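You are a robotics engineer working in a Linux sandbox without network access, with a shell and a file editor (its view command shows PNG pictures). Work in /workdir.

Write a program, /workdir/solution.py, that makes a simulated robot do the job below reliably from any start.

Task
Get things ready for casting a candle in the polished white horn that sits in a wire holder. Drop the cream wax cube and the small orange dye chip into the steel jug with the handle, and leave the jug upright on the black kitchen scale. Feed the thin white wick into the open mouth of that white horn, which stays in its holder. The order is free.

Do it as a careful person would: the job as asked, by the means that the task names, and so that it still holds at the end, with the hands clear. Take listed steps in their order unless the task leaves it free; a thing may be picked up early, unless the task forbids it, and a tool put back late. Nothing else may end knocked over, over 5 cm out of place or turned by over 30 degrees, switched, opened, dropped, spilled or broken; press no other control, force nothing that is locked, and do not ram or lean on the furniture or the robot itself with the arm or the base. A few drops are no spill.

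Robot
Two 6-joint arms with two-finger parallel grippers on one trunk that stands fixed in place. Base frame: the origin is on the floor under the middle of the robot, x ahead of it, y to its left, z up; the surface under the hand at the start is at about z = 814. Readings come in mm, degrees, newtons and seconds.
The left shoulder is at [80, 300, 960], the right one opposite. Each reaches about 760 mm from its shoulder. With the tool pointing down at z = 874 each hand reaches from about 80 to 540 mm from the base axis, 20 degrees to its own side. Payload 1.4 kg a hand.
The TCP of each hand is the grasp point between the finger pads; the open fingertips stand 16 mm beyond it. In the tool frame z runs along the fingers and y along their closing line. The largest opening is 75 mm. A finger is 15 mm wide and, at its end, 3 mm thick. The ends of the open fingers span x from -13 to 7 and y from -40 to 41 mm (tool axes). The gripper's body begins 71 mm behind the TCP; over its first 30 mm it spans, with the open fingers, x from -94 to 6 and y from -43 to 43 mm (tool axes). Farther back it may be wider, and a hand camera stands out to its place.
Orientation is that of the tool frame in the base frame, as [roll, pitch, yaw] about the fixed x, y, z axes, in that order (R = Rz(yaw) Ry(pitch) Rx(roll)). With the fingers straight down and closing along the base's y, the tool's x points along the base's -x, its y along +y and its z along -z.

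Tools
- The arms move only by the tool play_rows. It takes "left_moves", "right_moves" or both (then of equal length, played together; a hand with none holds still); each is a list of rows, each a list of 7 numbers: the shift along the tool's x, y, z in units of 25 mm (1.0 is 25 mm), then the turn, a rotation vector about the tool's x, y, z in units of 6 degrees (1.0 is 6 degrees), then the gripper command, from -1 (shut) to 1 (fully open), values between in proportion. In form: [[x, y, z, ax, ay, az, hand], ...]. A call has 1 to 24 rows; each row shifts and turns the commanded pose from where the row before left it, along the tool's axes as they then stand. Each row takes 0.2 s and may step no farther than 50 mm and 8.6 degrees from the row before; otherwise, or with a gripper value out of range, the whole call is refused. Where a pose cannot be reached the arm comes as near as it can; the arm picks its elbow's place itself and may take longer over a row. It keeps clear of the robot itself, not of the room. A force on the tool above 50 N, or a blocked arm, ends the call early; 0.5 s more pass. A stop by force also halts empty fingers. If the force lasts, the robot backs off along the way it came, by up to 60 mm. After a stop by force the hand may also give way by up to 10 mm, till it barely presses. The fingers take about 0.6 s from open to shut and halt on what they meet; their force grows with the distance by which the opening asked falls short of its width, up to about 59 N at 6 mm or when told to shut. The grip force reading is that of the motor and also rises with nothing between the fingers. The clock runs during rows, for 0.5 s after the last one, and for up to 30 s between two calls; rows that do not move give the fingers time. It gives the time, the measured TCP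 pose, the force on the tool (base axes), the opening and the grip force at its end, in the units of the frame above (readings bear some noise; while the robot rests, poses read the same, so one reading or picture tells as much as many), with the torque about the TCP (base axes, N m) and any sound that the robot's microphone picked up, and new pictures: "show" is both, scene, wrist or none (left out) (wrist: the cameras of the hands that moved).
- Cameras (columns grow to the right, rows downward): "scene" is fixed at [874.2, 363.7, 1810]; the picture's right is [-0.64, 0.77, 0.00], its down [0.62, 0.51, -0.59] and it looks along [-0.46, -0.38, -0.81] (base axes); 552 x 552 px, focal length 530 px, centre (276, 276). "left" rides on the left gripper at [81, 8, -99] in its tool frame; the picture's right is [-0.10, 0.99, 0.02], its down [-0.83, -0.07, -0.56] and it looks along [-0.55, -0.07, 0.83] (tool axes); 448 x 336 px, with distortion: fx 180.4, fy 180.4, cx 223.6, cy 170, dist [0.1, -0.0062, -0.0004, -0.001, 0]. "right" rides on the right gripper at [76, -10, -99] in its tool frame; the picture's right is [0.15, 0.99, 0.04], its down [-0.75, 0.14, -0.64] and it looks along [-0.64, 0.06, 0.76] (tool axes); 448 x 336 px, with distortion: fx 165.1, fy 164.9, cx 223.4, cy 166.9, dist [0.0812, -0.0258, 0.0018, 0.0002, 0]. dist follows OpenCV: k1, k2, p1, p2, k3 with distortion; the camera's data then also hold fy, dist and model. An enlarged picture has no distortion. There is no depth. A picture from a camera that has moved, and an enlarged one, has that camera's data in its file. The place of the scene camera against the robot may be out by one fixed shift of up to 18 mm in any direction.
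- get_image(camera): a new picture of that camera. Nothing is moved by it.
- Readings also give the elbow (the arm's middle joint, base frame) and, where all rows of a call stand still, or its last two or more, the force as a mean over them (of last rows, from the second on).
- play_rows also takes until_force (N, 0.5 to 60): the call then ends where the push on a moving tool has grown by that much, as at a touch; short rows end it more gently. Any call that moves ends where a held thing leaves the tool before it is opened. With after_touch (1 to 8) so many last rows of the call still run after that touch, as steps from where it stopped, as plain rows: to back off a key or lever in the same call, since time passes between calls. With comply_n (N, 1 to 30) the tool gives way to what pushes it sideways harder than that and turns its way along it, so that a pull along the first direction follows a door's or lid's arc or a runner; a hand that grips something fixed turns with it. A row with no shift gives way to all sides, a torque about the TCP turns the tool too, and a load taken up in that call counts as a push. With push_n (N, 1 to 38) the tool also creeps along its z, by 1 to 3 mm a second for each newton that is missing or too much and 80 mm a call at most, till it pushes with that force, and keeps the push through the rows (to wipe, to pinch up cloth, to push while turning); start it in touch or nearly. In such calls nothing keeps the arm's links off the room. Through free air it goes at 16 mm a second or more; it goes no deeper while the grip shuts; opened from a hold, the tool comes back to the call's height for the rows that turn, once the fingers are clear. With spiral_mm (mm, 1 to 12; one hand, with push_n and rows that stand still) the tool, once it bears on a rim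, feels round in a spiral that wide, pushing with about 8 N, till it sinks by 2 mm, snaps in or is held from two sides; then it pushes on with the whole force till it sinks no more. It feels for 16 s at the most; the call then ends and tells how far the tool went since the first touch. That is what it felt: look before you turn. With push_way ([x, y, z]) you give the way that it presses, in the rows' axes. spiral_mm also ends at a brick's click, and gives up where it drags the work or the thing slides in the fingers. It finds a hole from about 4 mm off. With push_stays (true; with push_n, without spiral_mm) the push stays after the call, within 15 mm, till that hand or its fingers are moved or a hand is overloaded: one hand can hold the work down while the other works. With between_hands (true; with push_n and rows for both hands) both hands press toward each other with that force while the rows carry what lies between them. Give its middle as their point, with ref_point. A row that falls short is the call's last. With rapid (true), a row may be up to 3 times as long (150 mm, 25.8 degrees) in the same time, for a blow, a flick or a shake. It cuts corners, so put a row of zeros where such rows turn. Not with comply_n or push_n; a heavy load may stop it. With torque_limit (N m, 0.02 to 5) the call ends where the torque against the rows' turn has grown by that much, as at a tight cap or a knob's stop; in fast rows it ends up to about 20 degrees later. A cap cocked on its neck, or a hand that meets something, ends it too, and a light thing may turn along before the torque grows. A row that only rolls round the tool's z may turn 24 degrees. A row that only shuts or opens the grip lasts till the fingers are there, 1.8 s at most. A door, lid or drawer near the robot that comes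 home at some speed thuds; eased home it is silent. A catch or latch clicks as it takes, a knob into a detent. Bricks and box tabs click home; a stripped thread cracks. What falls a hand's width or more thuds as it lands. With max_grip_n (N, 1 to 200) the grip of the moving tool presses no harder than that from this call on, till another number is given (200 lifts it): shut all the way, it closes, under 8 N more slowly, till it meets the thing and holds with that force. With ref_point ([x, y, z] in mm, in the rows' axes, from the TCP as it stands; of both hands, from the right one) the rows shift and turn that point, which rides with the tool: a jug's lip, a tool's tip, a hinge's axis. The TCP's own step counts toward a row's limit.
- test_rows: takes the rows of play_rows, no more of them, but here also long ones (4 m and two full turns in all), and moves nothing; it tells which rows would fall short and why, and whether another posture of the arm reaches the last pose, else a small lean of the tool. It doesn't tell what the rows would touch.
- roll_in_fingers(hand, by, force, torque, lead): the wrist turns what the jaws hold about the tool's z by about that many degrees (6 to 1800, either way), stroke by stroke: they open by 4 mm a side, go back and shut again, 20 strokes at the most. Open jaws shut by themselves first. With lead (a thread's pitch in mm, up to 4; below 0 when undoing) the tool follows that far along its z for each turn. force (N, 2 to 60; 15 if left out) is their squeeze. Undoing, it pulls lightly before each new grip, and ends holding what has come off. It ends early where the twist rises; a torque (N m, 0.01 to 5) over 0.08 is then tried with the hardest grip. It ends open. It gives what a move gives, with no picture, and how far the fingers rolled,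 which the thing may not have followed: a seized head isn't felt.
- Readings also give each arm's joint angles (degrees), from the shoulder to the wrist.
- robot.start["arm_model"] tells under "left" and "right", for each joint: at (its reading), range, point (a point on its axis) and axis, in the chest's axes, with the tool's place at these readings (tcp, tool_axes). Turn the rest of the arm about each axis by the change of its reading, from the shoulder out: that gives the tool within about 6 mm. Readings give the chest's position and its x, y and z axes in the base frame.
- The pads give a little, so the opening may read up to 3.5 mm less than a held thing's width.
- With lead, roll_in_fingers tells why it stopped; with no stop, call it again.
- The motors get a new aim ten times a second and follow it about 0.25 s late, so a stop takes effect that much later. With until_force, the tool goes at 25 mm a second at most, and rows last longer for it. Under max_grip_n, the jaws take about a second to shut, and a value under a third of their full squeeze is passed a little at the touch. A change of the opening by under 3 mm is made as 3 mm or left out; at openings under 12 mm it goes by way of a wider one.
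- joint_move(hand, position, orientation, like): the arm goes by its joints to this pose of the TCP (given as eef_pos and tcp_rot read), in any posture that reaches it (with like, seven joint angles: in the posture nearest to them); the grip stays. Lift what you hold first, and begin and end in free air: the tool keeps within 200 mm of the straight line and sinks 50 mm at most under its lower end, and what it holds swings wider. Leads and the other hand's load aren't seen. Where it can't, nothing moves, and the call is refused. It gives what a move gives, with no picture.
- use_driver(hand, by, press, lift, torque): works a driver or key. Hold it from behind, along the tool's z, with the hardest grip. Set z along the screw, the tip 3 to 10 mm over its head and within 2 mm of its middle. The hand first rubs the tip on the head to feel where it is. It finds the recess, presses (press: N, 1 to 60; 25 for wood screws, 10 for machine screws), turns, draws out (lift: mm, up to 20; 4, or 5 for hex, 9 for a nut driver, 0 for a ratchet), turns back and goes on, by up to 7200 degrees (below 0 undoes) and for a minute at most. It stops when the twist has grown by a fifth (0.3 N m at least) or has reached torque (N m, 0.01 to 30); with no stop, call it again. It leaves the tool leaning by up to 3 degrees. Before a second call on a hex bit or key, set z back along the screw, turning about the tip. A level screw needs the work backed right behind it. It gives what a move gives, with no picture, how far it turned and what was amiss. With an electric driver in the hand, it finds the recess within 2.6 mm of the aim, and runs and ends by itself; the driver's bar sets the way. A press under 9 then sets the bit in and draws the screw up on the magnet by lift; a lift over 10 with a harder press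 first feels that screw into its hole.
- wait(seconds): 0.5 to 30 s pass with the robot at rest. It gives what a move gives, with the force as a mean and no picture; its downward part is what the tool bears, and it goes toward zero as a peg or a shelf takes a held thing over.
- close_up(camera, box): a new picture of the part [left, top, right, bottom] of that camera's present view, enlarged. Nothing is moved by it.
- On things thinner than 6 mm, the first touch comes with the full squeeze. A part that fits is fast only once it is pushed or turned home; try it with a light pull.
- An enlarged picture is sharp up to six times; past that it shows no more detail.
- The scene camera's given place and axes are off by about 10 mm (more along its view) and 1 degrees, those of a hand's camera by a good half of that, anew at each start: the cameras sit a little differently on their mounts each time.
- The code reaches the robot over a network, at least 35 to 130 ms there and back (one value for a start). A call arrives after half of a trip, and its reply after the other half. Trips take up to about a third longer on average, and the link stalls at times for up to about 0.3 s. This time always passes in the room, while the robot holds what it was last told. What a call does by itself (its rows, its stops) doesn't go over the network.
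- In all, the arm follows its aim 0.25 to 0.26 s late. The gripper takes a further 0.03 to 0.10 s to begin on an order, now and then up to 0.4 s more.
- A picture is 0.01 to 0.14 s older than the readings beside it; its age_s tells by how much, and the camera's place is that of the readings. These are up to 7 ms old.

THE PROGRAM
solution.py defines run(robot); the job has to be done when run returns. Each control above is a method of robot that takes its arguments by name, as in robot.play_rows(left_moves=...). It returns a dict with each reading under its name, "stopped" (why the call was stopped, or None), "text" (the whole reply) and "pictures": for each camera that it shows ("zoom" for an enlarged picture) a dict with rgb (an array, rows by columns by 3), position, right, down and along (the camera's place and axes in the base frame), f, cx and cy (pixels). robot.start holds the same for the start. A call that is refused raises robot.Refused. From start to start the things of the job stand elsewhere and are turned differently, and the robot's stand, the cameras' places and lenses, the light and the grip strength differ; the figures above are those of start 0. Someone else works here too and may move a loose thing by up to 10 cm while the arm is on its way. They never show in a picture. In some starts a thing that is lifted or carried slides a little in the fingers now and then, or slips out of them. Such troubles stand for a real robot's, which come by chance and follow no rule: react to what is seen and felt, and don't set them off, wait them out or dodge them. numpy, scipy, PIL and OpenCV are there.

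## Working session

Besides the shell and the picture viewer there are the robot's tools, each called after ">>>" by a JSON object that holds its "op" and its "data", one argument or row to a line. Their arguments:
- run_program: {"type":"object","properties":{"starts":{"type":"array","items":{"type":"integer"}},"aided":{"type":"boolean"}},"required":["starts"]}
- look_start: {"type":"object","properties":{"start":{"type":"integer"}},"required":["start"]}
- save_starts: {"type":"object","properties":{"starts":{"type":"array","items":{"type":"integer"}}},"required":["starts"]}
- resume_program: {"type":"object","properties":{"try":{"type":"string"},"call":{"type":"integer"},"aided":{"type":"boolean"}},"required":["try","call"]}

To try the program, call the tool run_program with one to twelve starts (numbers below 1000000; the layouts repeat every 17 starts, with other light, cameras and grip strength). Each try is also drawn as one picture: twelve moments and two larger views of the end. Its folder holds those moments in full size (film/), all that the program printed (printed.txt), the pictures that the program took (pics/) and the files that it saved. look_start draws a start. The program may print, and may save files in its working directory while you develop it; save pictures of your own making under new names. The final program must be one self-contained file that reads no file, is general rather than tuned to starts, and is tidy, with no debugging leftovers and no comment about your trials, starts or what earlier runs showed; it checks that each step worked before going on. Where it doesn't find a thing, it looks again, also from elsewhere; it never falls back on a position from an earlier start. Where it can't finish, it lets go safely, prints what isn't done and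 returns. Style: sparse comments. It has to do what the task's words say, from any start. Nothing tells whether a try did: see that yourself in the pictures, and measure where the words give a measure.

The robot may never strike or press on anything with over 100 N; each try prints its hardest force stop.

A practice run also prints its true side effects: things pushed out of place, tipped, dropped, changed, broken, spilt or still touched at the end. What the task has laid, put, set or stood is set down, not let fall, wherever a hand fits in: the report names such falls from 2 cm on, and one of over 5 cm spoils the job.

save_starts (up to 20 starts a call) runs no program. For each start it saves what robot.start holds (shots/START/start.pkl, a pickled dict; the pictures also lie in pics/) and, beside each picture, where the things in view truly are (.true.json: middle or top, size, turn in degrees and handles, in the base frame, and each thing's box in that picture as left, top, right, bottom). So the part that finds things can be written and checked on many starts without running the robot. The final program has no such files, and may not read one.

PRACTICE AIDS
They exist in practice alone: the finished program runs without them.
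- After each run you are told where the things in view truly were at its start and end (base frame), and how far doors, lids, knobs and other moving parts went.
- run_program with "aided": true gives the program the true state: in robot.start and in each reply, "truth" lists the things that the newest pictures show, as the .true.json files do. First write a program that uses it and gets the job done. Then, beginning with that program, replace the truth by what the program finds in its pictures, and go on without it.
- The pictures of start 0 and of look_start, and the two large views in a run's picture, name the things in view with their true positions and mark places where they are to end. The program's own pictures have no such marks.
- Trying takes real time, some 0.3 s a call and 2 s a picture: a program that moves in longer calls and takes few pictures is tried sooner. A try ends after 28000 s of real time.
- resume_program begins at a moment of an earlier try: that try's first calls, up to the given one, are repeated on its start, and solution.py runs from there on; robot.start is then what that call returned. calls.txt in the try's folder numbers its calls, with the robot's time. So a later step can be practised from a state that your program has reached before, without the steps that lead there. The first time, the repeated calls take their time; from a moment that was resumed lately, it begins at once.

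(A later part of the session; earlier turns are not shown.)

```bash
cd /workdir && cat src/d_find.py
```

```text
# ---------------------------------------------------------------- finding things

PALE, ORANGE, WARM, STEEL = (0.1, 0.5, 0.4), (1.0, -0.7, -0.3), (1.3, 0.2, -0.5), (-1.0, 0.2, 0.8)
BITS = {"wax cube": Thing(size=np.array([28.3, 28.3, 24.5]), mix=PALE, low=0.15, high=0.75),
        "dye chip": Thing(size=np.array([14.0, 14.0, 9.6]), mix=ORANGE, low=0.08, high=0.45)}
WICK_LENGTH, JUG_HEIGHT, JUG_RIM, HORN_HEIGHT, HORN_LIP = 102.0, 125.0, 39.0, 228.0, 25.0
SCALE_SIZE = np.array([208.0, 160.0, 17.0])


def sharpest(views, point):
    """The sharpest picture of a point from each stance."""
    return list({v.stance: v for v in sorted(views, key=lambda v: v.f) if v.sees(point).mean() > 0.5}.values())


def plane_layers(images, grid, z, slope=0.2):
    """For each stance, its images as they would lie on the plane at z, and where that is seen."""
    layers = {}
    for view in sorted(images, key=lambda v: v.f):
        layer, seen = grid.lay(view, images[view], z, slope)
        under, before = layers.get(view.stance, (0, False))
        layers[view.stance] = np.where(seen if layer.ndim == 2 else seen[..., None], layer, under), seen | before
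    return layers


def overlay(images, grid, z, slope=0.2):
    total, count = np.zeros((2,) + grid.shape, np.float32)
    for layer, seen in plane_layers(images, grid, z, slope).values():
        total += layer
        count += seen
    return total / np.maximum(count, 1), count


def peaks(score, apart, most):
    top = (score == cv2.dilate(score, np.ones((2 * int(apart) + 1,) * 2))) & (score > max(0.35 * score.max(), 1e-4))
    return np.argwhere(top)[np.argsort(-score[top])][:most]


def climb(score, x, steps, rounds=9, tries=120):
    """Local search for the best x; score takes a batch."""
    dice = np.random.default_rng(0)
    x, steps = np.array(x, float), np.array(steps, float)
    mean = x
    for _ in range(rounds):
        batch = np.vstack([x, mean, mean + dice.normal(size=(tries, len(x))) * steps])
        values = score(batch)
        elite = batch[np.argsort(-values)[:tries // 10]]
        x, mean, steps = elite[0], elite[:tries // 20].mean(0), 0.3 * steps + 0.65 * elite.std(0)
    return x, float(values.max())


def cross_section(view, image, points, along, width):
    """The image left of, on and right of curves through points, and where that is in sight."""
    uv = view.project(points)
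    side = across(view.project(points + along) - uv) * width
    return (*sample(image, np.stack([uv + side, uv, uv - side])), sample(view.free, uv, cv2.INTER_NEAREST) > 0)


def thin_bright(view, mix, mm):
    size = view.pixel_mm(view.on_plane(view.c, 900.0)) if view.camera == "scene" else 400.0 / view.f
    image = blur(view.against_wood(mix), 0.6)
    return np.tanh(cv2.morphologyEx(image, cv2.MORPH_TOPHAT, disc(max(mm / size, 2))) ** 2 / 0.04)


class Ridges:
    """Scores curves in space by how well they lie on thin bright lines in the pictures."""

    def __init__(self, views, near, mix, mm, faint=0.15):
        self.layers, self.faint = [], faint
        for view in sharpest(views, near):
            width = max(mm / float(view.pixel_mm(near).mean()), 1.8)
            self.layers.append((view, blur(view.against_wood(mix), width / 3.5), width))

    def each(self, points, along):
        out = []
        for view, image, width in self.layers:
            left, on, right, seen = cross_section(view, image, points, along, width)
            ridge = on - (left + right) / 2 - 0.35 * abs(left - right)
            out.append((np.tanh(np.maximum(ridge, -0.02) / self.faint) * seen, seen))
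        return np.array(out).reshape((-1, 2) + points.shape[:-1]).swapaxes(0, 1)

    def __call__(self, points, along):
        ridge, seen = self.each(points, along)
        return ridge.sum((0, -1)) / (seen.sum((0, -1)) + 0.3 * points.shape[-2])


class TableTop:
    def __init__(self, views, z):
        self.z, self.grid = z, Grid((160, -1100), (1300, 1100), 4.0)
        share, count = overlay({v: v.wood.astype(np.float32) for v in views}, self.grid, z)
        wood = cv2.morphologyEx(((share > 0.7) & (count > 1)).astype(np.uint8), cv2.MORPH_OPEN, disc(4))
        if not wood.any():
            raise Trouble("the table is not in sight")
        labels, _ = ndimage.label(cv2.dilate(wood, disc(4)))
        main = wood * (labels == np.bincount(labels[wood > 0]).argmax())
        self.corners = self.grid.place(cv2.convexHull(cv2.findNonZero(main))[:, 0], z)[:, :2]

    def depth(self, points):
        """How far inside the table's edge the points are."""
        inward = across(self.corners - np.roll(self.corners, -1, 0))
        return (np.asarray(points)[..., :2] @ inward.T - (self.corners * inward).sum(1)).min(-1)


def bit_likeness(view, kind):
    return np.clip((view.against_wood(kind.mix) - kind.low) / (kind.high - kind.low), 0, 1)


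def fit_bit(views, kind, at, table, reach=3.0):
    """Fits a block that stands on the table to its outline in the pictures."""
    layers = []
    for view in sharpest(views, at):
        width = max(2.2 / view.pixel_mm(at), 1.4)
        layers.append((view, blur(bit_likeness(view, kind), width / 2), width))
    if not layers:
        return None

    def score(batch):
        axes = np.stack([level(batch[:, 2]), level(batch[:, 2] + 90), np.tile(UP, (len(batch), 1))], 1)
        half = axes * batch[:, 3:, None] / 2
        centre = np.c_[batch[:, :2], table + batch[:, 5] / 2]
        total, weight = 0.0, 1e-6
        for view, image, width in layers:
            outward = np.cross(unit(centre - view.eye)[:, None], axes)
            middles = np.sign(outward @ axes.swapaxes(1, 2)) @ half
            edges = middles[:, :, None] + half[:, :, None] * span(0.7, 0.35)[:, None]
            along = np.concatenate([axes, -axes], 1)[:, :, None]
            out, _, within, seen = cross_section(view, image, centre[:, None, None] + np.hstack([edges, -edges]),
                                                 along, width)
            length = np.tile(norm(outward), 2)[..., None] / max(view.pixel_mm(at), 0.5)
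            total += ((within - out) * seen * length).sum((1, 2))
            weight += ((0.75 * seen + 0.25) * length).sum((1, 2))
        sizes = np.sort(batch[:, 3:]) / np.sort(kind.size)
        return total / weight - 0.5 * (sizes.mean(1) - 1) ** 2 - 2 * sizes.var(1)

    starts = np.array([np.r_[at[:2], yaw, kind.size] for yaw in range(0, 90, 10)])
    x, fit = climb(score, starts[score(starts).argmax()], np.r_[reach, reach, 20, 1.0, 1.0, 1.2], 11)
    return Thing(at=np.r_[x[:2], table + x[5] / 2], yaw=x[2], size=x[3:], fit=fit)


def best_of(things, least):
    return max((t for t in things if t and t.fit > least), key=lambda t: t.fit, default=None)


def find_bit(views, kind, grid, allowed, table):
    z = table + kind.size[2] / 2
    like, count = overlay({v: bit_likeness(v, kind) for v in views}, grid, z)
    wood, _ = overlay({v: v.wood.astype(np.float32) for v in views}, grid, table)
    r = kind.size[0] / 2 / grid.step
    around = cv2.blur(wood, (int(2 * r + 24 / grid.step),) * 2)
    score = (blur(like ** 2, 0.45 * r) - blur(like ** 2, 1.6 * r)) * count / (count + 1) * allowed
    fits = []
    for i, j in peaks(score * np.minimum(around, 0.4), 2 * r, 4):
        bit = fit_bit(views, kind, grid.place((j, i), z), table)
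        if bit:
            bit.fit *= min(around[i, j] / (0.55 - 0.008 * kind.size[0]), 1.0)
            fits.append(bit)
    return fits


def wick_line(ridges, foot, tip, part=np.linspace(0.12, 0.95, 22)):
    along = (tip - foot)[..., None, :]
    return ridges(foot[..., None, :] + along * part[:, None], unit(along))


def fit_standing_wick(views, foot, reach=2.0):
    ridges = Ridges(views, foot + np.outer([15, 50, 85], UP), PALE, 4.0)

    def ends(batch):
        feet = np.c_[batch[:, :2], np.full(len(batch), foot[2])]
        return feet, feet + np.c_[batch[:, 2:], np.full(len(batch), WICK_LENGTH)]

    x, fit = climb(lambda b: wick_line(ridges, *ends(b)) - 0.002 * (b[:, 2:] ** 2).sum(1),
                   np.r_[foot[:2], 0, 0], [reach, reach, 0.7, 0.7])
    (foot,), (tip,) = ends(x[None])
    beyond = wick_line(ridges, foot, tip, np.linspace(1.15, 1.4, 10))
    return Thing(at=foot, tip=tip, upright=True, fit=fit - 0.5 * max(beyond, 0), stances=len(ridges.layers))


def find_standing_wick(views, grid, allowed, table):
    images = {v: cv2.dilate(thin_bright(v, PALE, 4.0), disc(1)) for v in views}
    layers = [overlay(images, grid, table + h) for h in range(12, 95, 13)]
    score = np.mean([np.sqrt(share * count / (count + 1)) for share, count in layers], 0) ** 2 * allowed
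    return [fit_standing_wick(views, grid.place((j, i), table)) for i, j in peaks(score, 10 / grid.step, 5)]


def ring_spots(views, mix, grid, allowed, heights, radius, most):
    """Places where a thin bright level ring may lie."""
    images = {v: thin_bright(v, mix, 4.5) for v in views}
    r = norm(lattice(*[span(radius + 14, grid.step)] * 2))
    ring, halo = np.exp(-((r - radius) / 3.0) ** 2), np.exp(-((r - radius) / 9.0) ** 2)
    kernel = (ring / ring.sum() - 0.8 * halo / halo.sum()).reshape(int(len(r) ** 0.5), -1).astype(np.float32)
    scores = []
    for z in heights:
        share, count = overlay(images, grid, z, 0.1)
        scores.append(cv2.filter2D(np.minimum(share * count / (count + 1), 0.6) ** 2, -1, kernel) * allowed)
    scores = np.array(scores)
    return [grid.place((j, i), heights[scores[:, i, j].argmax()])
            for i, j in peaks(scores.max(0), 15 / grid.step, most)]


def jug_rim(batch):
    """Rims for rows of x, y, z, the handle's heading, radius and two slopes."""
    around = np.arange(-177.0, 180, 6)
    spout = np.minimum(1 / np.cos(np.radians(np.maximum(38 - abs(around), 0))), 1.22)
    rim = level(batch[:, 3:4] + 180 + around) * (batch[:, 4:5] * spout)[..., None]
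    rim[..., 2] = -(rim[..., :2] * batch[:, None, 5:7]).sum(2)
    return batch[:, None, :3] + rim, unit(np.roll(rim, -1, 1) - np.roll(rim, 1, 1))


def fit_jug(views, at, yaw=None, reach=3.0, height=3.0, slope=0.0):
    near = at + JUG_RIM * level(np.arange(0.0, 360, 60))
    x = np.r_[at, yaw or 0.0, JUG_RIM, 0, 0]
    for mm, steps in ((3.5 + reach, [reach, reach, height, 0, 1, slope, slope]),
                      (3.5, [1.5, 1.5, height / 2, 6, 0.7, slope / 2, slope / 2])):
        ridges = Ridges(views, near, PALE, mm)
        x, fit = climb(lambda b: ridges(*jug_rim(b)), x, steps, 8)
        if not steps[3]:
            turned = x + np.outer(np.arange(0, 360, 6), np.eye(7)[3])
            x = turned[Ridges(views, near, PALE, 5.0)(*jug_rim(turned)).argmax()]
    return Thing(at=x[:3], yaw=wrap(x[3]), radius=x[4], axis=unit(np.r_[x[5:], 1]), fit=fit,
                 stances=len(ridges.layers))


def find_jug(views, grid, allowed, table):
    heights = table + JUG_HEIGHT + np.arange(-12, 32, 4.0)
    return [fit_jug(views, at) for at in ring_spots(views, PALE, grid, allowed, heights, JUG_RIM, 3)]


def fit_mouth(views, at, reach=5.0):
    """Fits the lip of the horn and the outline of its upper end."""
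    around, down = level(np.arange(0.0, 360, 12)), -np.arange(4.0, 40, 5)[:, None] * UP
    views, x = sharpest(views, at - [[0, 0, 0], [0, 0, 20]]), np.r_[at, HORN_LIP]
    for mm, steps in ((6.0, [reach, reach, reach, 0.3]), (1.6, [2, 2, 2, 0.6])):
        widths = [max(mm / v.pixel_mm(at), 1.0) for v in views]
        images = [blur(v.against_wood(WARM), w / 2) for v, w in zip(views, widths)]

        def score(batch):
            centre, lip, total, weight = batch[:, None, :3], batch[:, 3:, None], np.zeros(len(batch)), 60.0
            for view, image, width in zip(views, images, widths):
                away = level(heading(at - view.eye))
                far, side = around[around @ away > 0], np.cross(away, UP)
                points = np.hstack([(lip - 2.2) * around, (lip + 2.2) * far, (lip + 2) * side + down,
                                    down - (lip + 2) * side])
                along = np.vstack([np.cross(around, UP), np.cross(UP, far), 0 * down + UP, 0 * down - UP])
                out, _, within, seen = cross_section(view, image, centre + points, along, width)
                trust = seen * np.clip(1.2 / view.pixel_mm(at), 0.3, 1.5)
                total += (np.tanh(np.maximum(within - out, -0.03) / 0.2) * trust).sum(1)
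                weight += trust.sum(1)
            return total / weight - 0.003 * (batch[:, 3] - HORN_LIP) ** 2

        x, fit = climb(score, x, steps, 8)
    body = x[:3] + lattice([-10, 0, 10], [-10, 0, 10], [-15, -30, -45, -70])
    pale = [np.median(sample(v.against_wood(PALE), v.project(body))) for v in views] or [0.0]
    return Thing(at=x[:3], radius=x[3], fit=fit * np.clip(np.median(pale) / 0.25, 0, 1), stances=len(views))


def find_mouth(views, grid, allowed, table):
    pale = {v: np.clip(v.against_wood(PALE) / 0.25, 0, 1) for v in views}
    layers = [overlay(pale, grid, table + HORN_HEIGHT - d, 0.1) for d in (15, 25, 35, 70, 85)]
    body = np.mean([share * count / (count + 1) * (count > 2) for share, count in layers], 0) ** 3
    score = (blur(body, 8 / grid.step) - blur(body, 40 / grid.step)) * allowed
    return [fit_mouth(views, grid.place((j, i), table + HORN_HEIGHT), 8.0) for i, j in peaks(score, 30 / grid.step, 4)]


def scale_outline(inset=0.0):
    long, wide = SCALE_SIZE[:2] / 2 - inset
    points = [(long * s, y, 0) for s in (1, -1) for y in span(56, 8)]
    points += [(x, wide * s, 0) for s in (1, -1) for x in span(80, 8)]
    along = [(0, s, 0) for s in (1, -1) for _ in span(56, 8)] + [(-s, 0, 0) for s in (1, -1) for _ in span(80, 8)]
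    return np.array(points), np.array(along, float)


def fit_scale(views, at, yaw):
    outline, along = scale_outline()
    x = np.r_[at[:2], yaw, 1.0]
    for mm, steps in ((9.0, [5, 5, 3, 0.02]), (4.0, [2, 2, 1, 0.01])):
        layers = []
        for view in sharpest(views, at + outline @ turn(2, yaw).T):
            width = max(mm / view.pixel_mm(at), 1.5)
            layers.append((view, blur(view.wood.astype(np.float32), width / 2), width))

        def score(batch):
            axes = np.stack([level(batch[:, 2]), level(batch[:, 2] + 90)], 1)
            points = np.c_[batch[:, :2], np.full(len(batch), at[2])][:, None] + outline[:, :2] @ axes * batch[:, 3:, None]
            ways = along[:, :2] @ axes
            total, weight = np.zeros(len(batch)), 0.3 * len(outline)
            for view, image, width in layers:
                facing = (np.cross(ways, UP) * (view.eye - points)).sum(2) > 0
                out, _, within, seen = cross_section(view, image, points - 10 * facing[..., None] * UP, ways, width)
                total += ((out - within) * seen).sum(1)
                weight += seen.sum(1)
            return total / weight

        x, fit = climb(score, x, steps, 7, 80)
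    centre, lit = np.r_[x[:2], at[2]], []
    for yaw in (x[2], x[2] + 180):
        display = centre + lattice([-86, -80, -74], span(24, 6), [0]) @ turn(2, yaw).T * x[3]
        lit.append(np.median([np.percentile(sample(v.tone, v.project(display)), 70)
                              - np.median(sample(v.tone, v.project(display + 32 * level(yaw))))
                              for v in sharpest(views, display)] or [0.0]))
    yaw = x[2] + 180 * np.argmax(lit)
    return Thing(at=centre, yaw=wrap(yaw), pan=centre + 17 * level(yaw), fit=fit * np.clip(max(lit) / 0.4, 0.3, 1))


def find_scale(views, grid, allowed, table):
    z = table + SCALE_SIZE[2]
    black = {v: (~v.wood * np.where(v.against_wood((1, 0, 0)) < -0.1, 1.0, 0.4)).astype(np.float32) for v in views}
    share, _ = overlay(black, grid, z)
    offsets = span(150, grid.step)
    xy = lattice(offsets, offsets).reshape(len(offsets), -1, 2)
    yaws, scores = np.arange(-90, 90, 7.5), []
    for yaw in yaws:
        beyond = (abs(xy @ turn(2, yaw)[:2, :2]) - SCALE_SIZE[:2] / 2).max(2)
        within, border = beyond < -4, (beyond > 8) & (beyond < 28)
        scores.append(cv2.filter2D(share, -1, np.float32(within / within.sum() - border / border.sum())) * allowed)
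    scores = np.array(scores)
    return [fit_scale(views, grid.place((j, i), z), yaws[scores[:, i, j].argmax()])
            for i, j in peaks(scores.max(0), 60 / grid.step, 2)]
```

```bash
cd /workdir && cat src/e_room.py src/f_rig.py src/g_plan.py
```

```text
# ---------------------------------------------------------------- what is in the way

def middle_value(layers, seen):
    ranked = np.sort(np.where(seen[..., None], layers, 9.0), 0)
    return np.take_along_axis(ranked, (np.maximum(seen.sum(0) - 1, 0) // 2)[None, ..., None], 0)[0]


def bare_table(views, top, flat):
    """For each stance, a map of the top: 1 where something hides it, 2 where it shows."""
    images = {v: blur(v.against_wood(), max(v.f / (900 if v.camera == "scene" else 330), 0.3)) for v in views}
    by_stance = plane_layers(images, top.grid, top.z)
    layers, seen = (np.array(part) for part in zip(*by_stance.values()))
    seen &= top.depth(top.grid.xy) > 0
    for limit in (0.5, 0.3):
        usual = middle_value(layers, seen)
        for layer, sight in zip(layers, seen):
            near = np.float32(sight & (norm(layer - usual) < limit))
            layer -= cv2.blur((layer - usual) * near[..., None], (51, 51)) / (cv2.blur(near, (51, 51)) + 0.02)[..., None]
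    usual = middle_value(layers, seen)
    light = (layers - usual).mean(-1)
    same = seen & (np.hypot(light / 0.2, norm(layers - usual - light[..., None]) / 0.1) < 1)
    shade = usual.mean(-1)
    wood = (abs(shade) < 0.45) & (norm(usual - shade[..., None]) < 0.2)
    same &= flat | (cv2.morphologyEx(np.uint8(wood), cv2.MORPH_CLOSE, disc(2)) > 0)
    return dict(zip(by_stance, np.uint8(seen) + (same & (same.sum(0) > 1))))


def relief(views, grid, top, scale):
    """Heights of what stands on the table: the space through which no camera sees the bare top."""
    flat = box_distance(top.grid.points(scale.at[2]), scale.at, scale.yaw, SCALE_SIZE) < 0 if scale else False
    maps, heights = bare_table(views, top, flat), np.arange(0.0, 260, grid.step)
    filled = [np.zeros(grid.shape)]
    for height in heights[1:]:
        points, votes, shows = grid.points(top.z + height), 0, 0
        for stance, sight in maps.items():
            eye, weight = stance.T[:3, 3], 2 if stance.camera == "scene" else 1
            if eye[2] > top.z + height + 20:
                behind = eye + (points - eye) * (eye[2] - top.z) / (eye[2] - top.z - height)
                code = sample(sight, top.grid.cell(behind), cv2.INTER_NEAREST)
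                votes, shows = votes + weight * (code > 0), shows + weight * (code > 1)
        solid = np.uint8((votes >= 3) & (shows <= 0.26 * votes) & (top.depth(grid.xy) > 0))
        solid = cv2.dilate(cv2.morphologyEx(solid, cv2.MORPH_OPEN, disc(1)), disc(1))
        filled.append(np.where(solid, 1.0, -0.6))
    return heights[np.cumsum(filled, 0).argmax(0)]


def box_distance(points, centre, yaw, size):
    beyond = abs((points - centre) @ turn(2, yaw)) - size / 2
    return norm(np.maximum(beyond, 0)) + np.minimum(beyond.max(-1), 0)


def rod_distance(points, corners):
    start, way = corners[:-1], np.diff(corners, axis=0)
    d = points[..., None, :] - start
    return norm(d - np.clip((d * way).sum(-1) / (way * way).sum(-1), 0, 1)[..., None] * way).min(-1)


JUG_HANDLE = np.array([[42, 0, -24], [60, 0, -20], [80, 0, -28], [87, 0, -47], [78, 0, -72], [50, 0, -88]], float)


def jug_frame(jug):
    out = unit(np.cross(level(jug.yaw + 90), jug.axis))
    return frame(np.array([out, np.cross(jug.axis, out), jug.axis]).T, jug.at)


def jug_balls():
    foot = np.c_[41 * level(np.arange(0.0, 360, 24)) + (8 - JUG_HEIGHT) * UP, np.full(15, 8.0)]
    return np.vstack([foot, [[0, 0, -20, 44], [0, 0, -50, 46], [0, 0, -76, 49]], np.c_[JUG_HANDLE, np.full(6, 11.0)]])


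def wick_balls(foot, tip):
    return np.c_[np.linspace(foot, tip, 9), np.r_[7.0, np.full(8, 2.0)]]


def thing_distance(name, thing, points):
    if name in BITS:
        return box_distance(points, thing.at, thing.yaw, thing.size)
    if name == "scale":
        return box_distance(points, thing.at - SCALE_SIZE[2] / 2 * UP, thing.yaw, SCALE_SIZE)
    if name == "wick":
        return rod_distance(points, np.array([thing.at, thing.tip])) - 4
    if name == "jug":
        p = apply(inverse(jug_frame(thing)), points)
        wall = norm(p[..., :2]) - thing.radius + np.clip(p[..., 2], -100, 0) / 10
        return np.min([np.hypot(wall, np.maximum(p[..., 2], 0)) - 1, norm(p + [43, 0, 4]) - 6,
                       rod_distance(p, JUG_HANDLE) - 8], 0)
    out, above = norm((points - thing.at)[..., :2]), points[..., 2] - thing.at[2]
    return np.minimum(np.hypot(out - thing.radius, np.maximum(above, 0)) - 2,
                      np.hypot(np.maximum(out - 42, 0), np.maximum(above + 42, 0)))


class Room:
    """The things of the job, each by its shape, and everything else as a field of distances."""

    def __init__(self):
        self.top, self.field, self.things = None, None, {}
        self.grid = Grid(WORK_LOW, WORK_HIGH, 5.0)

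    def chart(self, views):
        heights = relief(views, self.grid, self.top, self.things.get("scale"))
        for name, thing in self.things.items():
            out = norm(self.grid.xy - thing.at[:2])
            if name == "horn":
                heights = np.minimum(heights, np.where(out < 62, 25, np.where(out < 130, HORN_HEIGHT - 40, 999)))
            elif name == "jug":
                heights[(out < 78) | (thing_distance(name, thing, self.grid.points(thing.at[2] - 30)) < 22)] = 0
            else:
                heights[thing_distance(name, thing, self.grid.points(self.top.z + 3)) < 14] = 0
        levels = np.arange(0, 300, self.grid.step)
        free = levels >= heights[..., None]
        free[0, 0, 0] = False
        self.field = (ndimage.distance_transform_edt(free) - ndimage.distance_transform_edt(~free)) * self.grid.step

    def distance(self, points, without=()):
        cells = (points - np.r_[self.grid.low, self.top.z]) / self.grid.step
        within = np.clip(cells, 0, np.array(self.field.shape) - 1)
        least = ndimage.map_coordinates(self.field, np.moveaxis(within, -1, 0), order=1)
        least += norm(cells - within) * self.grid.step
        for name, thing in self.things.items():
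            if name not in without:
                least = np.minimum(least, thing_distance(name, thing, points))
        return least

    def in_sight(self, eye, point, without=()):
        ray = point + np.outer(np.arange(25, min(norm(eye - point), 450), 5.0), unit(eye - point))
        tall = [name for name in ("jug", "horn") if name in self.things and name not in without]
        return all(np.all(thing_distance(name, self.things[name], ray) > 2) for name in tall)


# ---------------------------------------------------------------- moving and looking

FRICTION = np.array([0.17, 0.58, 0.42, 0.42, 0.3, 0.3])
SAG = np.array([0, 0.0021, 0.0037, 0.014, 0.014, 0])


def sag(hand, q):
    """Degrees by which the soft joints give way to a jug."""
    axes, pivots, T = joint_axes(hand, q)
    return (axes * np.cross(T[:3, 3] - pivots, -UP)).sum(1) * SAG


def stretch(hand, path):
    """How far the tool has gone at each point of a path, turns counted as length."""
    poses = [forward(hand, q) for q in path]
    steps = [max(norm(b[:3, 3] - a[:3, 3]), 250 * np.linalg.norm(b[:3, :3] - a[:3, :3])) for a, b in zip(poses, poses[1:])]
    return np.r_[0, np.cumsum(np.array(steps) + 1e-6)]


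def between(path, marks, at):
    return np.array([np.interp(at, marks, column) for column in np.transpose(path)]).T


def evenly(hand, path, step):
    path = between(path, np.arange(len(path)), np.linspace(0, len(path) - 1, 3 * len(path) - 2))
    marks = stretch(hand, path)
    return between(path, marks, np.linspace(0, marks[-1], int(marks[-1] / step) + 2))


def rows_between(a, b, grip):
    step = to_twist(inverse(a) @ b)
    if norm(step[:3]) > 48 or norm(step[3:]) > 8.3:
        half = a @ from_twist(step / 2)
        return rows_between(a, half, grip) + rows_between(half, b, grip)
    return [[*map(float, step / [25, 25, 25, 6, 6, 6]), grip]]


class Arm:
    """Where an arm is meant to be, and the lead that its command needs against friction and load."""

    def __init__(self, hand, q):
        self.hand, self.grip, self.weight = hand, 1.0, 0.0
        self.rest_at(q)

    def rest_at(self, q):
        self.goal, self.command = q, forward(self.hand, q)
        self.push, self.trim = np.zeros(6), np.zeros(6)

    def rows_to(self, q, weight):
        self.push = np.clip(self.push + 3 * (q - self.goal), -FRICTION, FRICTION)
        self.trim *= np.exp(-abs(q - self.goal).max() / (150 if weight else 12))
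        aim = np.clip(q + self.push + self.trim - weight * sag(self.hand, q), JOINT_LOW - 1, JOINT_HIGH + 1)
        before, self.command, self.goal, self.weight = self.command, forward(self.hand, aim), q, weight
        return rows_between(before, self.command, self.grip)


class Rig:
    def __init__(self, robot):
        self.robot, self.now, self.cal = robot, robot.start, Calibration(robot.start)
        self.arms = {hand: Arm(hand, joints_of(self.now, hand)) for hand in HANDS}
        self.finders = {camera: View(picture, camera, self.now) for camera, picture in self.now["pictures"].items()}

    def joints(self, hand):
        return joints_of(self.now, hand)

    def tool(self, hand):
        return self.cal.tool(hand, self.joints(hand))

    def goal(self, hand):
        return self.cal.tool(hand, self.arms[hand].goal)

    def opening(self, hand):
        return self.now[hand + "_opening"]

    def play(self, rows, **options):
        count = max(map(len, rows.values()))
        rows = {h: r + [[0.0] * 6 + r[-1][6:]] * (count - len(r)) for h, r in rows.items()}
        for first in range(0, count, 24):
            self.now = self.robot.play_rows(**{h + "_moves": r[first:first + 24] for h, r in rows.items()}, **options)
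            if self.now["stopped"]:
                for hand in rows:
                    self.arms[hand].rest_at(self.joints(hand))
                    self.arms[hand].weight = 0.0
                raise (Slipped if "left the tool" in self.now["stopped"] else Trouble)(self.now["stopped"])

    def follow(self, paths, speed=32.0, weight=None):
        """Moves the arms through joint paths, easing in and out; speed is in mm a row."""
        paths = {h: evenly(h, [self.arms[h].goal, *path], speed / 4) for h, path in paths.items()}
        steps = max(len(path) for path in paths.values()) / 4
        calls = int(steps / 20) + 1
        count = int(np.ceil(steps / calls))
        pace = np.r_[0.3, 0.7, np.ones(count - 2), 0.7, 0.3] if count > 2 else np.ones(count + 1)
        first = {hand: self.arms[hand].weight for hand in paths}
        for call in range(calls):
            at, rows = (call + np.cumsum(pace) / pace.sum()) / calls, {}
            for hand, path in paths.items():
                weights = first[hand] + at * (0 if weight is None else weight - first[hand])
                points = between(path, np.linspace(0, 1, len(path)), at)
                rows[hand] = [row for q, w in zip(points, weights) for row in self.arms[hand].rows_to(q, w)]
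            self.play(rows)
            for hand in paths:
                if norm(self.tool(hand)[:3, 3] - self.goal(hand)[:3, 3]) > 35:
                    self.arms[hand].goal = self.joints(hand)
                    raise Trouble("something holds the arm back")

    def line(self, hand, T, speed=14.0, weight=None):
        start = self.goal(hand)
        way = to_twist(inverse(start) @ T)
        path = [self.cal.joints(hand, start @ from_twist(way * t), -1.0) for t in np.linspace(0.2, 1, 5)]
        if path[-1] is None:
            raise Trouble("a pose is out of reach")
        self.follow({hand: [q for q in path if q is not None]}, speed, weight)

    def settle(self, hand, point=(0, 0, 8), within=2.0, tries=3):
        """Trims the command till a point of the tool is where it is meant to be; returns the miss."""
        arm = self.arms[hand]
        for attempt in range(tries + 1):
            miss = apply(self.goal(hand), point) - apply(self.tool(hand), point)
            if norm(miss) < within or attempt == tries:
                return miss
            axes, pivots, T = joint_axes(hand, self.joints(hand))
            J = np.vstack([np.radians(np.cross(axes, apply(T, point) - pivots)).T, 2 * axes.T])
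            step = np.linalg.solve(J.T @ J + 0.5 * np.eye(6), J[:3].T @ miss)
            arm.trim += 0.8 * step
            arm.push = np.clip(arm.push + 2 * step, -FRICTION, FRICTION)
            self.play({hand: arm.rows_to(arm.goal, arm.weight) + arm.rows_to(arm.goal, arm.weight)})

    def set_opening(self, hand, mm):
        self.arms[hand].grip = float(np.clip(2 * mm / WIDEST - 1, -1, 1))

    def jaws(self, hand, mm, **options):
        self.set_opening(hand, mm)
        self.play({hand: [[0.0] * 6 + [self.arms[hand].grip]] * 2}, **options)
        return self.opening(hand)

    def picture(self, camera, box=None):
        reply = self.robot.close_up(camera=camera, box=box) if box else self.robot.get_image(camera=camera)
        view = View(reply["pictures"]["zoom" if box else camera], camera, self.now, bool(box))
        self.cal.add(view)
        return view

    def viewfinder(self, camera):
        view = self.finders[camera]
        view.joints, view.opening = {h: self.joints(h) for h in HANDS}, {h: self.opening(h) for h in HANDS}
        if camera == "scene":
            view.T = view.given @ from_twist(self.cal.x[1:7])
        else:
            view.T = self.tool(camera) @ self.cal.camera_on_tool(camera)
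        self.cal.hide_robot(view)
        return view

    def zoom(self, camera, point, radius, widest=1.0):
        """An enlarged picture of a ball in the room, or None if too little of it is in sight."""
        view = self.viewfinder(camera)
        if view.sees(point + lattice(*[span(0.4 * radius, 0.4 * radius)] * 3)).mean() < 0.2:
            return None
        dist = self.robot.start["pictures"][camera].get("dist")
        k1, k2 = (0, 0) if dist is None else dist[:2]
        xy = (view.project(point) - view.c) / view.f
        r = min(xy @ xy, 2.5)
        share = np.clip(2 * radius * np.sqrt(1 + r / 2) / view.pixel_mm(point) / view.size[1], 1 / 6, widest)
        half = share * view.size / 2
        middle = np.clip(view.c + view.f * xy * (1 + k1 * r + k2 * r * r), half, view.size - half)
        return self.picture(camera, [int(round(edge)) for edge in (*(middle - half), *(middle + half))])


# ---------------------------------------------------------------- choosing grips and ways

def finger_balls():
    balls = []
    for z in (14, 7, 0, -8, -17, -28, -40, -54):
        thick, back = (np.interp(-z, -FINGER[:, 0], FINGER[:, k]) for k in (1, 2))
        r = max(thick / 2, 2.0)
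        balls += [(x, s * r, z, r) for s in (1, -1) for x in np.linspace(back + r, FINGER_FACE - r, 3 + (z < 1))]
    return np.array(balls)


FINGER_BALLS = finger_balls()
BODY_BALLS = np.vstack([lattice([-76, -44, -12], [-40, -14, 14, 40], [-83], [20]),
                        [[-44, 0, -122, 38], [20, 0, -118, 12], [50, 0, -116, 12]]])
DRAWN_UP = np.array([0.0, 0.0, 68.0, 82.0, 0.0, 0.0])
WICK_GRIP, RIM_GRIP = np.array([0.0, 0.0, 4.0]), np.array([0.0, 0.0, 6.0])


def perch(hand, swing, tilt, out, yaw):
    """The highest pose at a place over the table; angles count toward the hand's own side."""
    place = (arm_root(hand) + out * level(SIDE[hand] * swing)) * [1, 1, 0]
    poses = (frame(tool_axes(SIDE[hand] * yaw, tilt), place + z * UP) for z in range(1250, 900, -5))
    return next(q for q in (solve_arm(hand, T) for T in poses) if q is not None)


def placed(R, point, at):
    """The pose with axes R that brings a point of the tool to a place."""
    return frame(R, at - R @ point)


def carried(balls, T):
    return np.c_[apply(T, balls[:, :3]), balls[:, 3]]


def strain(path):
    slack = np.minimum(np.array(path) - JOINT_LOW, JOINT_HIGH - np.array(path)).min(0)
    return 0.3 * np.maximum([8, 8, 20, 6, 15, 10] - slack, 0).sum()


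def crowding(room, want):
    return 30 * (max(want - room, 0) / want) ** 2 + 4 * max(4 - room, 0)


class Planner:
    def __init__(self, rig, room):
        self.rig, self.room, self.cal = rig, room, rig.cal

    def balls(self, hand, path, opening, load=None):
        """Balls that fill an arm along a path: first those that may come down to the table, then the rest."""
        low = FINGER_BALLS + np.outer(np.sign(FINGER_BALLS[:, 1]), [0, opening / 2, 0, 0])
        low = low if load is None else np.vstack([load, low])
        on_tool = np.vstack([low, BODY_BALLS, np.r_[self.cal.mount[hand][:3, 3] + [7, 0, -9], 22]])
        out = []
        for q in path:
            chain, T = arm_chain(hand, q + self.cal.offsets(hand, q))
            links = between(chain, np.arange(4), np.r_[0.6, 0.8, np.linspace(1, 2, 8), 2.5, 3])
            out.append(np.vstack([carried(on_tool, T), np.c_[links, np.full(len(links), 38.0)]]))
        return np.array(out) + np.r_[self.cal.root_shift(hand), 0], len(low)

    def clearance(self, hand, path, opening, without=(), load=None):
        balls, low = self.balls(hand, path, opening, load)
        room = self.room.distance(balls[..., :3], without)
        over_table = balls[..., 2] - self.room.top.z + 30 * (np.arange(balls.shape[1]) < low)
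        other = self.balls(OTHER[hand], [self.rig.arms[OTHER[hand]].goal], WIDEST)[0][0, ::3]
        apart = (norm(balls[:, ::2, None, :3] - other[:, :3]) - other[:, 3] - balls[:, ::2, 3:]).min((1, 2))
        return np.minimum((np.minimum(room, over_table) - balls[..., 3]).min(1), apart - 15)

    def cheapest(self, options, without=(), want=24.0):
        """The option whose poses are best reached with most room around the arm."""
        reachable, best = [], None
        for option in options:
            option.path = []
            for T in option.poses:
                option.path.append(self.cal.joints(option.hand, T, 2.0))
                if option.path[-1] is None:
                    break
            else:
                option.cost += strain(option.path)
                reachable.append(option)
        for option in sorted(reachable, key=lambda o: o.cost):
            if best and option.cost >= best.cost:
                break
            option.room = self.clearance(option.hand, option.path, option.opening, without,
                                         getattr(option, "load", None)).min()
            option.cost += crowding(option.room, want)
            if option.room > -2 and (not best or option.cost < best.cost):
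                best = option
        return best

    def route(self, hand, goal, opening, load=None):
        """Waypoints through free air, raised or drawn in as far as needed."""
        def detours(q):
            drawn = np.r_[q[0], DRAWN_UP[1:]]
            return [q, q - [0, 7, 0, 0, 0, 0], q - [0, 18, 0, 0, 0, 0], (q + drawn) / 2, drawn]

        start, best = self.rig.arms[hand].goal, (np.inf, None)
        ways = [evenly(hand, [start, a, b, goal], 18.0) for a in detours(start) for b in detours(goal)]
        for way in sorted(ways, key=len):
            if len(way) >= best[0]:
                break
            room = self.clearance(hand, way, opening, (), load)
            cost = len(way) + (np.maximum(40 - room, 0) ** 2 / 80 + 4 * np.maximum(12 - room, 0)).sum()
            if load is not None:
                over = self.room.top.depth([self.cal.tool(hand, q)[:3, 3] for q in way])
                cost += np.clip(1 - over / 110, 0, 1.5).sum() * 4
            best = min(best, (cost, way), key=lambda pair: pair[0])
        return best[1][1:]

    def drop(self, hand, jug, point, opening):
        options, toward = [], heading(jug.at - arm_root(hand))
        for off, tilt, depth in lattice(span(45, 15), np.arange(10, 80, 6), [6, -6, -16]):
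            T = placed(tool_axes(toward + off, tilt), point, jug.at - depth * UP)
            options.append(Thing(hand=hand, poses=[T, shifted(T, 25 * UP), shifted(T, 60 * UP)], opening=opening,
                                 cost=0.03 * abs(off) + 0.12 * abs(tilt - 22) + 0.6 * (6 - depth)))
        return self.cheapest(options, want=11.0)

    def bit_grip(self, name):
        bit, options = self.room.things[name], []
        for hand in HANDS:
            drop = self.drop(hand, self.room.things["jug"], np.array([0, 0, 8.0]), bit.size[1] + 10)
            toward, height = heading(bit.at - arm_root(hand)), bit.size[2]
            for face, skew, tilt, lean in lattice(range(4), [0, -14, 14], np.arange(0, 46, 7.5), [0, -14, 14]):
                yaw, width = bit.yaw + 90 * face + skew, bit.size[int(face + 1) % 2]
                if not drop or abs(wrap(yaw - toward)) > 105:
                    continue
                for gap in (12, 6):
                    opening = width * (1 + abs(skew) / 70) + 2 * gap
                    T = placed(tool_axes(yaw, tilt, lean), [tilt / 12 - height / 12, 0, 16 - 0.45 * height], bit.at)
                    tips = apply(T, lattice([-7, 7], [-opening / 2, opening / 2], [FINGER_TIP]))
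                    T[2, 3] += self.room.top.z + height / 6 - 1 - tips[:, 2].min()
                    cost = (drop.cost + 0.03 * abs(wrap(yaw - toward)) + 0.12 * abs(tilt - 10) + 0.4 * abs(skew)
                            + 9 * abs(lean) / height + 12 - gap)
                    options.append(Thing(hand=hand, poses=[shifted(T, z * UP) for z in (0, height + 14, 65, 95)],
                                         opening=opening, width=width, cost=cost))
        return self.cheapest(options, (name,))

    def feed(self, hand, grip, end):
        """Poses that lead the lower end of a held wick into the horn, deepest first."""
        mouth, options = self.room.things["horn"].at, []
        toward, length = heading(mouth - arm_root(hand)), norm(end - grip)
        for off, tilt in lattice(span(40, 10), np.arange(30, 112, 4)):
            R = tool_axes(toward + off, tilt)
            way = R @ unit(end - grip)
            slant = np.degrees(np.arccos(np.clip(-way[2], -1, 1)))
            for above in (21, 28, 36) if slant < 42 else ():
                sunk = min(length + above / way[2], 30 / max(norm(way[:2]), 0.01))
                entry = mouth - 0.55 * sunk * way * [1, 1, 0]
                places = [entry + sunk * way, mouth - 12 * UP, mouth + 14 * UP, mouth + 36 * UP]
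                wish = unit(level(toward) * 0.2 - UP)
                cost = 0.04 * abs(off) + 25 * norm(way - wish) + 0.25 * max(62 - sunk, 0)
                if sunk > 18:
                    options.append(Thing(hand=hand, poses=[placed(R, end, p) for p in places], opening=16, cost=cost))
        return self.cheapest(options, ("wick",), 11.0)

    def wick_grip(self):
        wick, options, feeds = self.room.things["wick"], [], {}
        at = wick.tip + 17 * unit(wick.at - wick.tip)
        for hand in HANDS:
            toward = heading(at - arm_root(hand))
            for tilt, off, opening in lattice(np.arange(36, 72, 5.5), span(60, 10), [40, 26]):
                R = tool_axes(toward + off, tilt)
                T = placed(R, WICK_GRIP, at)
                if (hand, tilt) not in feeds:
                    feeds[hand, tilt] = self.feed(hand, WICK_GRIP, apply(inverse(T), wick.at))
                if feeds[hand, tilt]:
                    back = -level(toward + off)
                    ways = (0, 60 * UP, 22 * back + 20 * UP, 40 * back + 75 * UP)
                    options.append(Thing(hand=hand, poses=[shifted(T, ways[k]) for k in (0, 2, 1, 3)], opening=opening,
                                         cost=feeds[hand, tilt].cost + 0.04 * abs(off) + 0.3 * (40 - opening)))
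        return self.cheapest(options, ("wick",))

    def setting(self, hand, side, tilt, rim, radius):
        """The best pose to hold a jug by one side of its rim when that is at a place."""
        options, toward = [], heading(rim - arm_root(hand))
        for yaw in toward + span(40, 10):
            T = placed(tool_axes(yaw, tilt), RIM_GRIP, rim + radius * level(yaw + 90 * side) - 12 * UP)
            options.append(Thing(hand=hand, poses=[T, shifted(T, 45 * UP)], opening=30, cost=0.03 * abs(yaw - toward)))
        return self.cheapest(options, ("jug",))

    def jug_grip(self, spot):
        """A pinch on the rim from which the jug can be stood on a spot."""
        jug, options, settings = self.room.things["jug"], [], {}
        for hand in HANDS:
            toward = heading(jug.at - arm_root(hand))
            for around, half, side, tilt in lattice(np.arange(34, 140, 8), [1, -1], [1, -1], np.arange(12, 70, 6)):
                yaw = half * around - 90 * side
                off = wrap(jug.yaw + yaw - toward)
                if abs(off) > 85:
                    continue
                if (hand, side, tilt) not in settings:
                    settings[hand, side, tilt] = self.setting(hand, side, tilt, spot + JUG_HEIGHT * UP, jug.radius)
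                if settings[hand, side, tilt]:
                    T = jug_frame(jug) @ placed(tool_axes(yaw, tilt), RIM_GRIP, jug.radius * level(half * around) - 12 * UP)
                    cost = settings[hand, side, tilt].cost + 0.04 * abs(off) + 0.2 * abs(tilt - 20) + 0.06 * abs(around - 80)
                    options.append(Thing(hand=hand, poses=[shifted(T, z * UP) for z in (0, 40, 20, 70)], opening=30, cost=cost))
        return self.cheapest(options, want=11.0)

    def carry(self, hand, hold, rim):
        """A low way for the jug, which sits in the tool at hold, to over the place of its rim."""
        start, options = self.rig.goal(hand) @ hold, []
        load, way = carried(jug_balls(), hold), (rim - start[:3, 3]) * [1, 1, 0]
        facing = heading(self.rig.goal(hand)[:3, 1]) - 90
        t = np.linspace(0, 1, int(norm(way) / 25) + 3)
        for off, bow, lift in lattice(span(40, 20), span(120, 40), [36, 55, 85, 170]):
            swing = wrap(heading(rim - arm_root(hand)) + off - facing)
            places = start[:3, 3] + np.outer(t, way) + np.outer(4 * t * (1 - t), bow * np.cross(UP, unit(way)))
            places[:, 2] = self.room.top.z + JUG_HEIGHT + lift
            poses = [frame(turn(2, heading(start[:, 0]) + swing * s), p) @ inverse(hold) for s, p in zip(t, places)]
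            edge = np.maximum(90 - self.room.top.depth(places), 0).mean()
            options.append(Thing(hand=hand, poses=poses, opening=8, load=load,
                                 cost=0.03 * abs(off) + 0.04 * abs(bow) + 0.25 * (lift - 36) + 0.5 * edge))
        return self.cheapest(options, ("scale",), 26.0)

    def relay_spots(self):
        """Free places on the table on the way from the jug to the scale, the nearest to the scale first."""
        jug, pan = self.room.things["jug"].at, self.room.things["scale"].pan
        spots = Grid(WORK_LOW, WORK_HIGH, 20.0).points(self.room.top.z).reshape(-1, 3)
        foot = spots[:, None] + np.vstack([30 * level(np.arange(0.0, 360, 45)), [0, 0, 0]]) + 5 * UP
        free = (self.room.distance(foot, ("jug",)).min(1) > 35) & (self.room.top.depth(spots) > 100)
        spots = spots[free & (norm((spots - pan)[:, :2]) < norm((jug - pan)[:2]) - 60)]
        return spots[np.argsort(norm(spots - pan) + 0.7 * norm(spots - jug))][:15:5]
```

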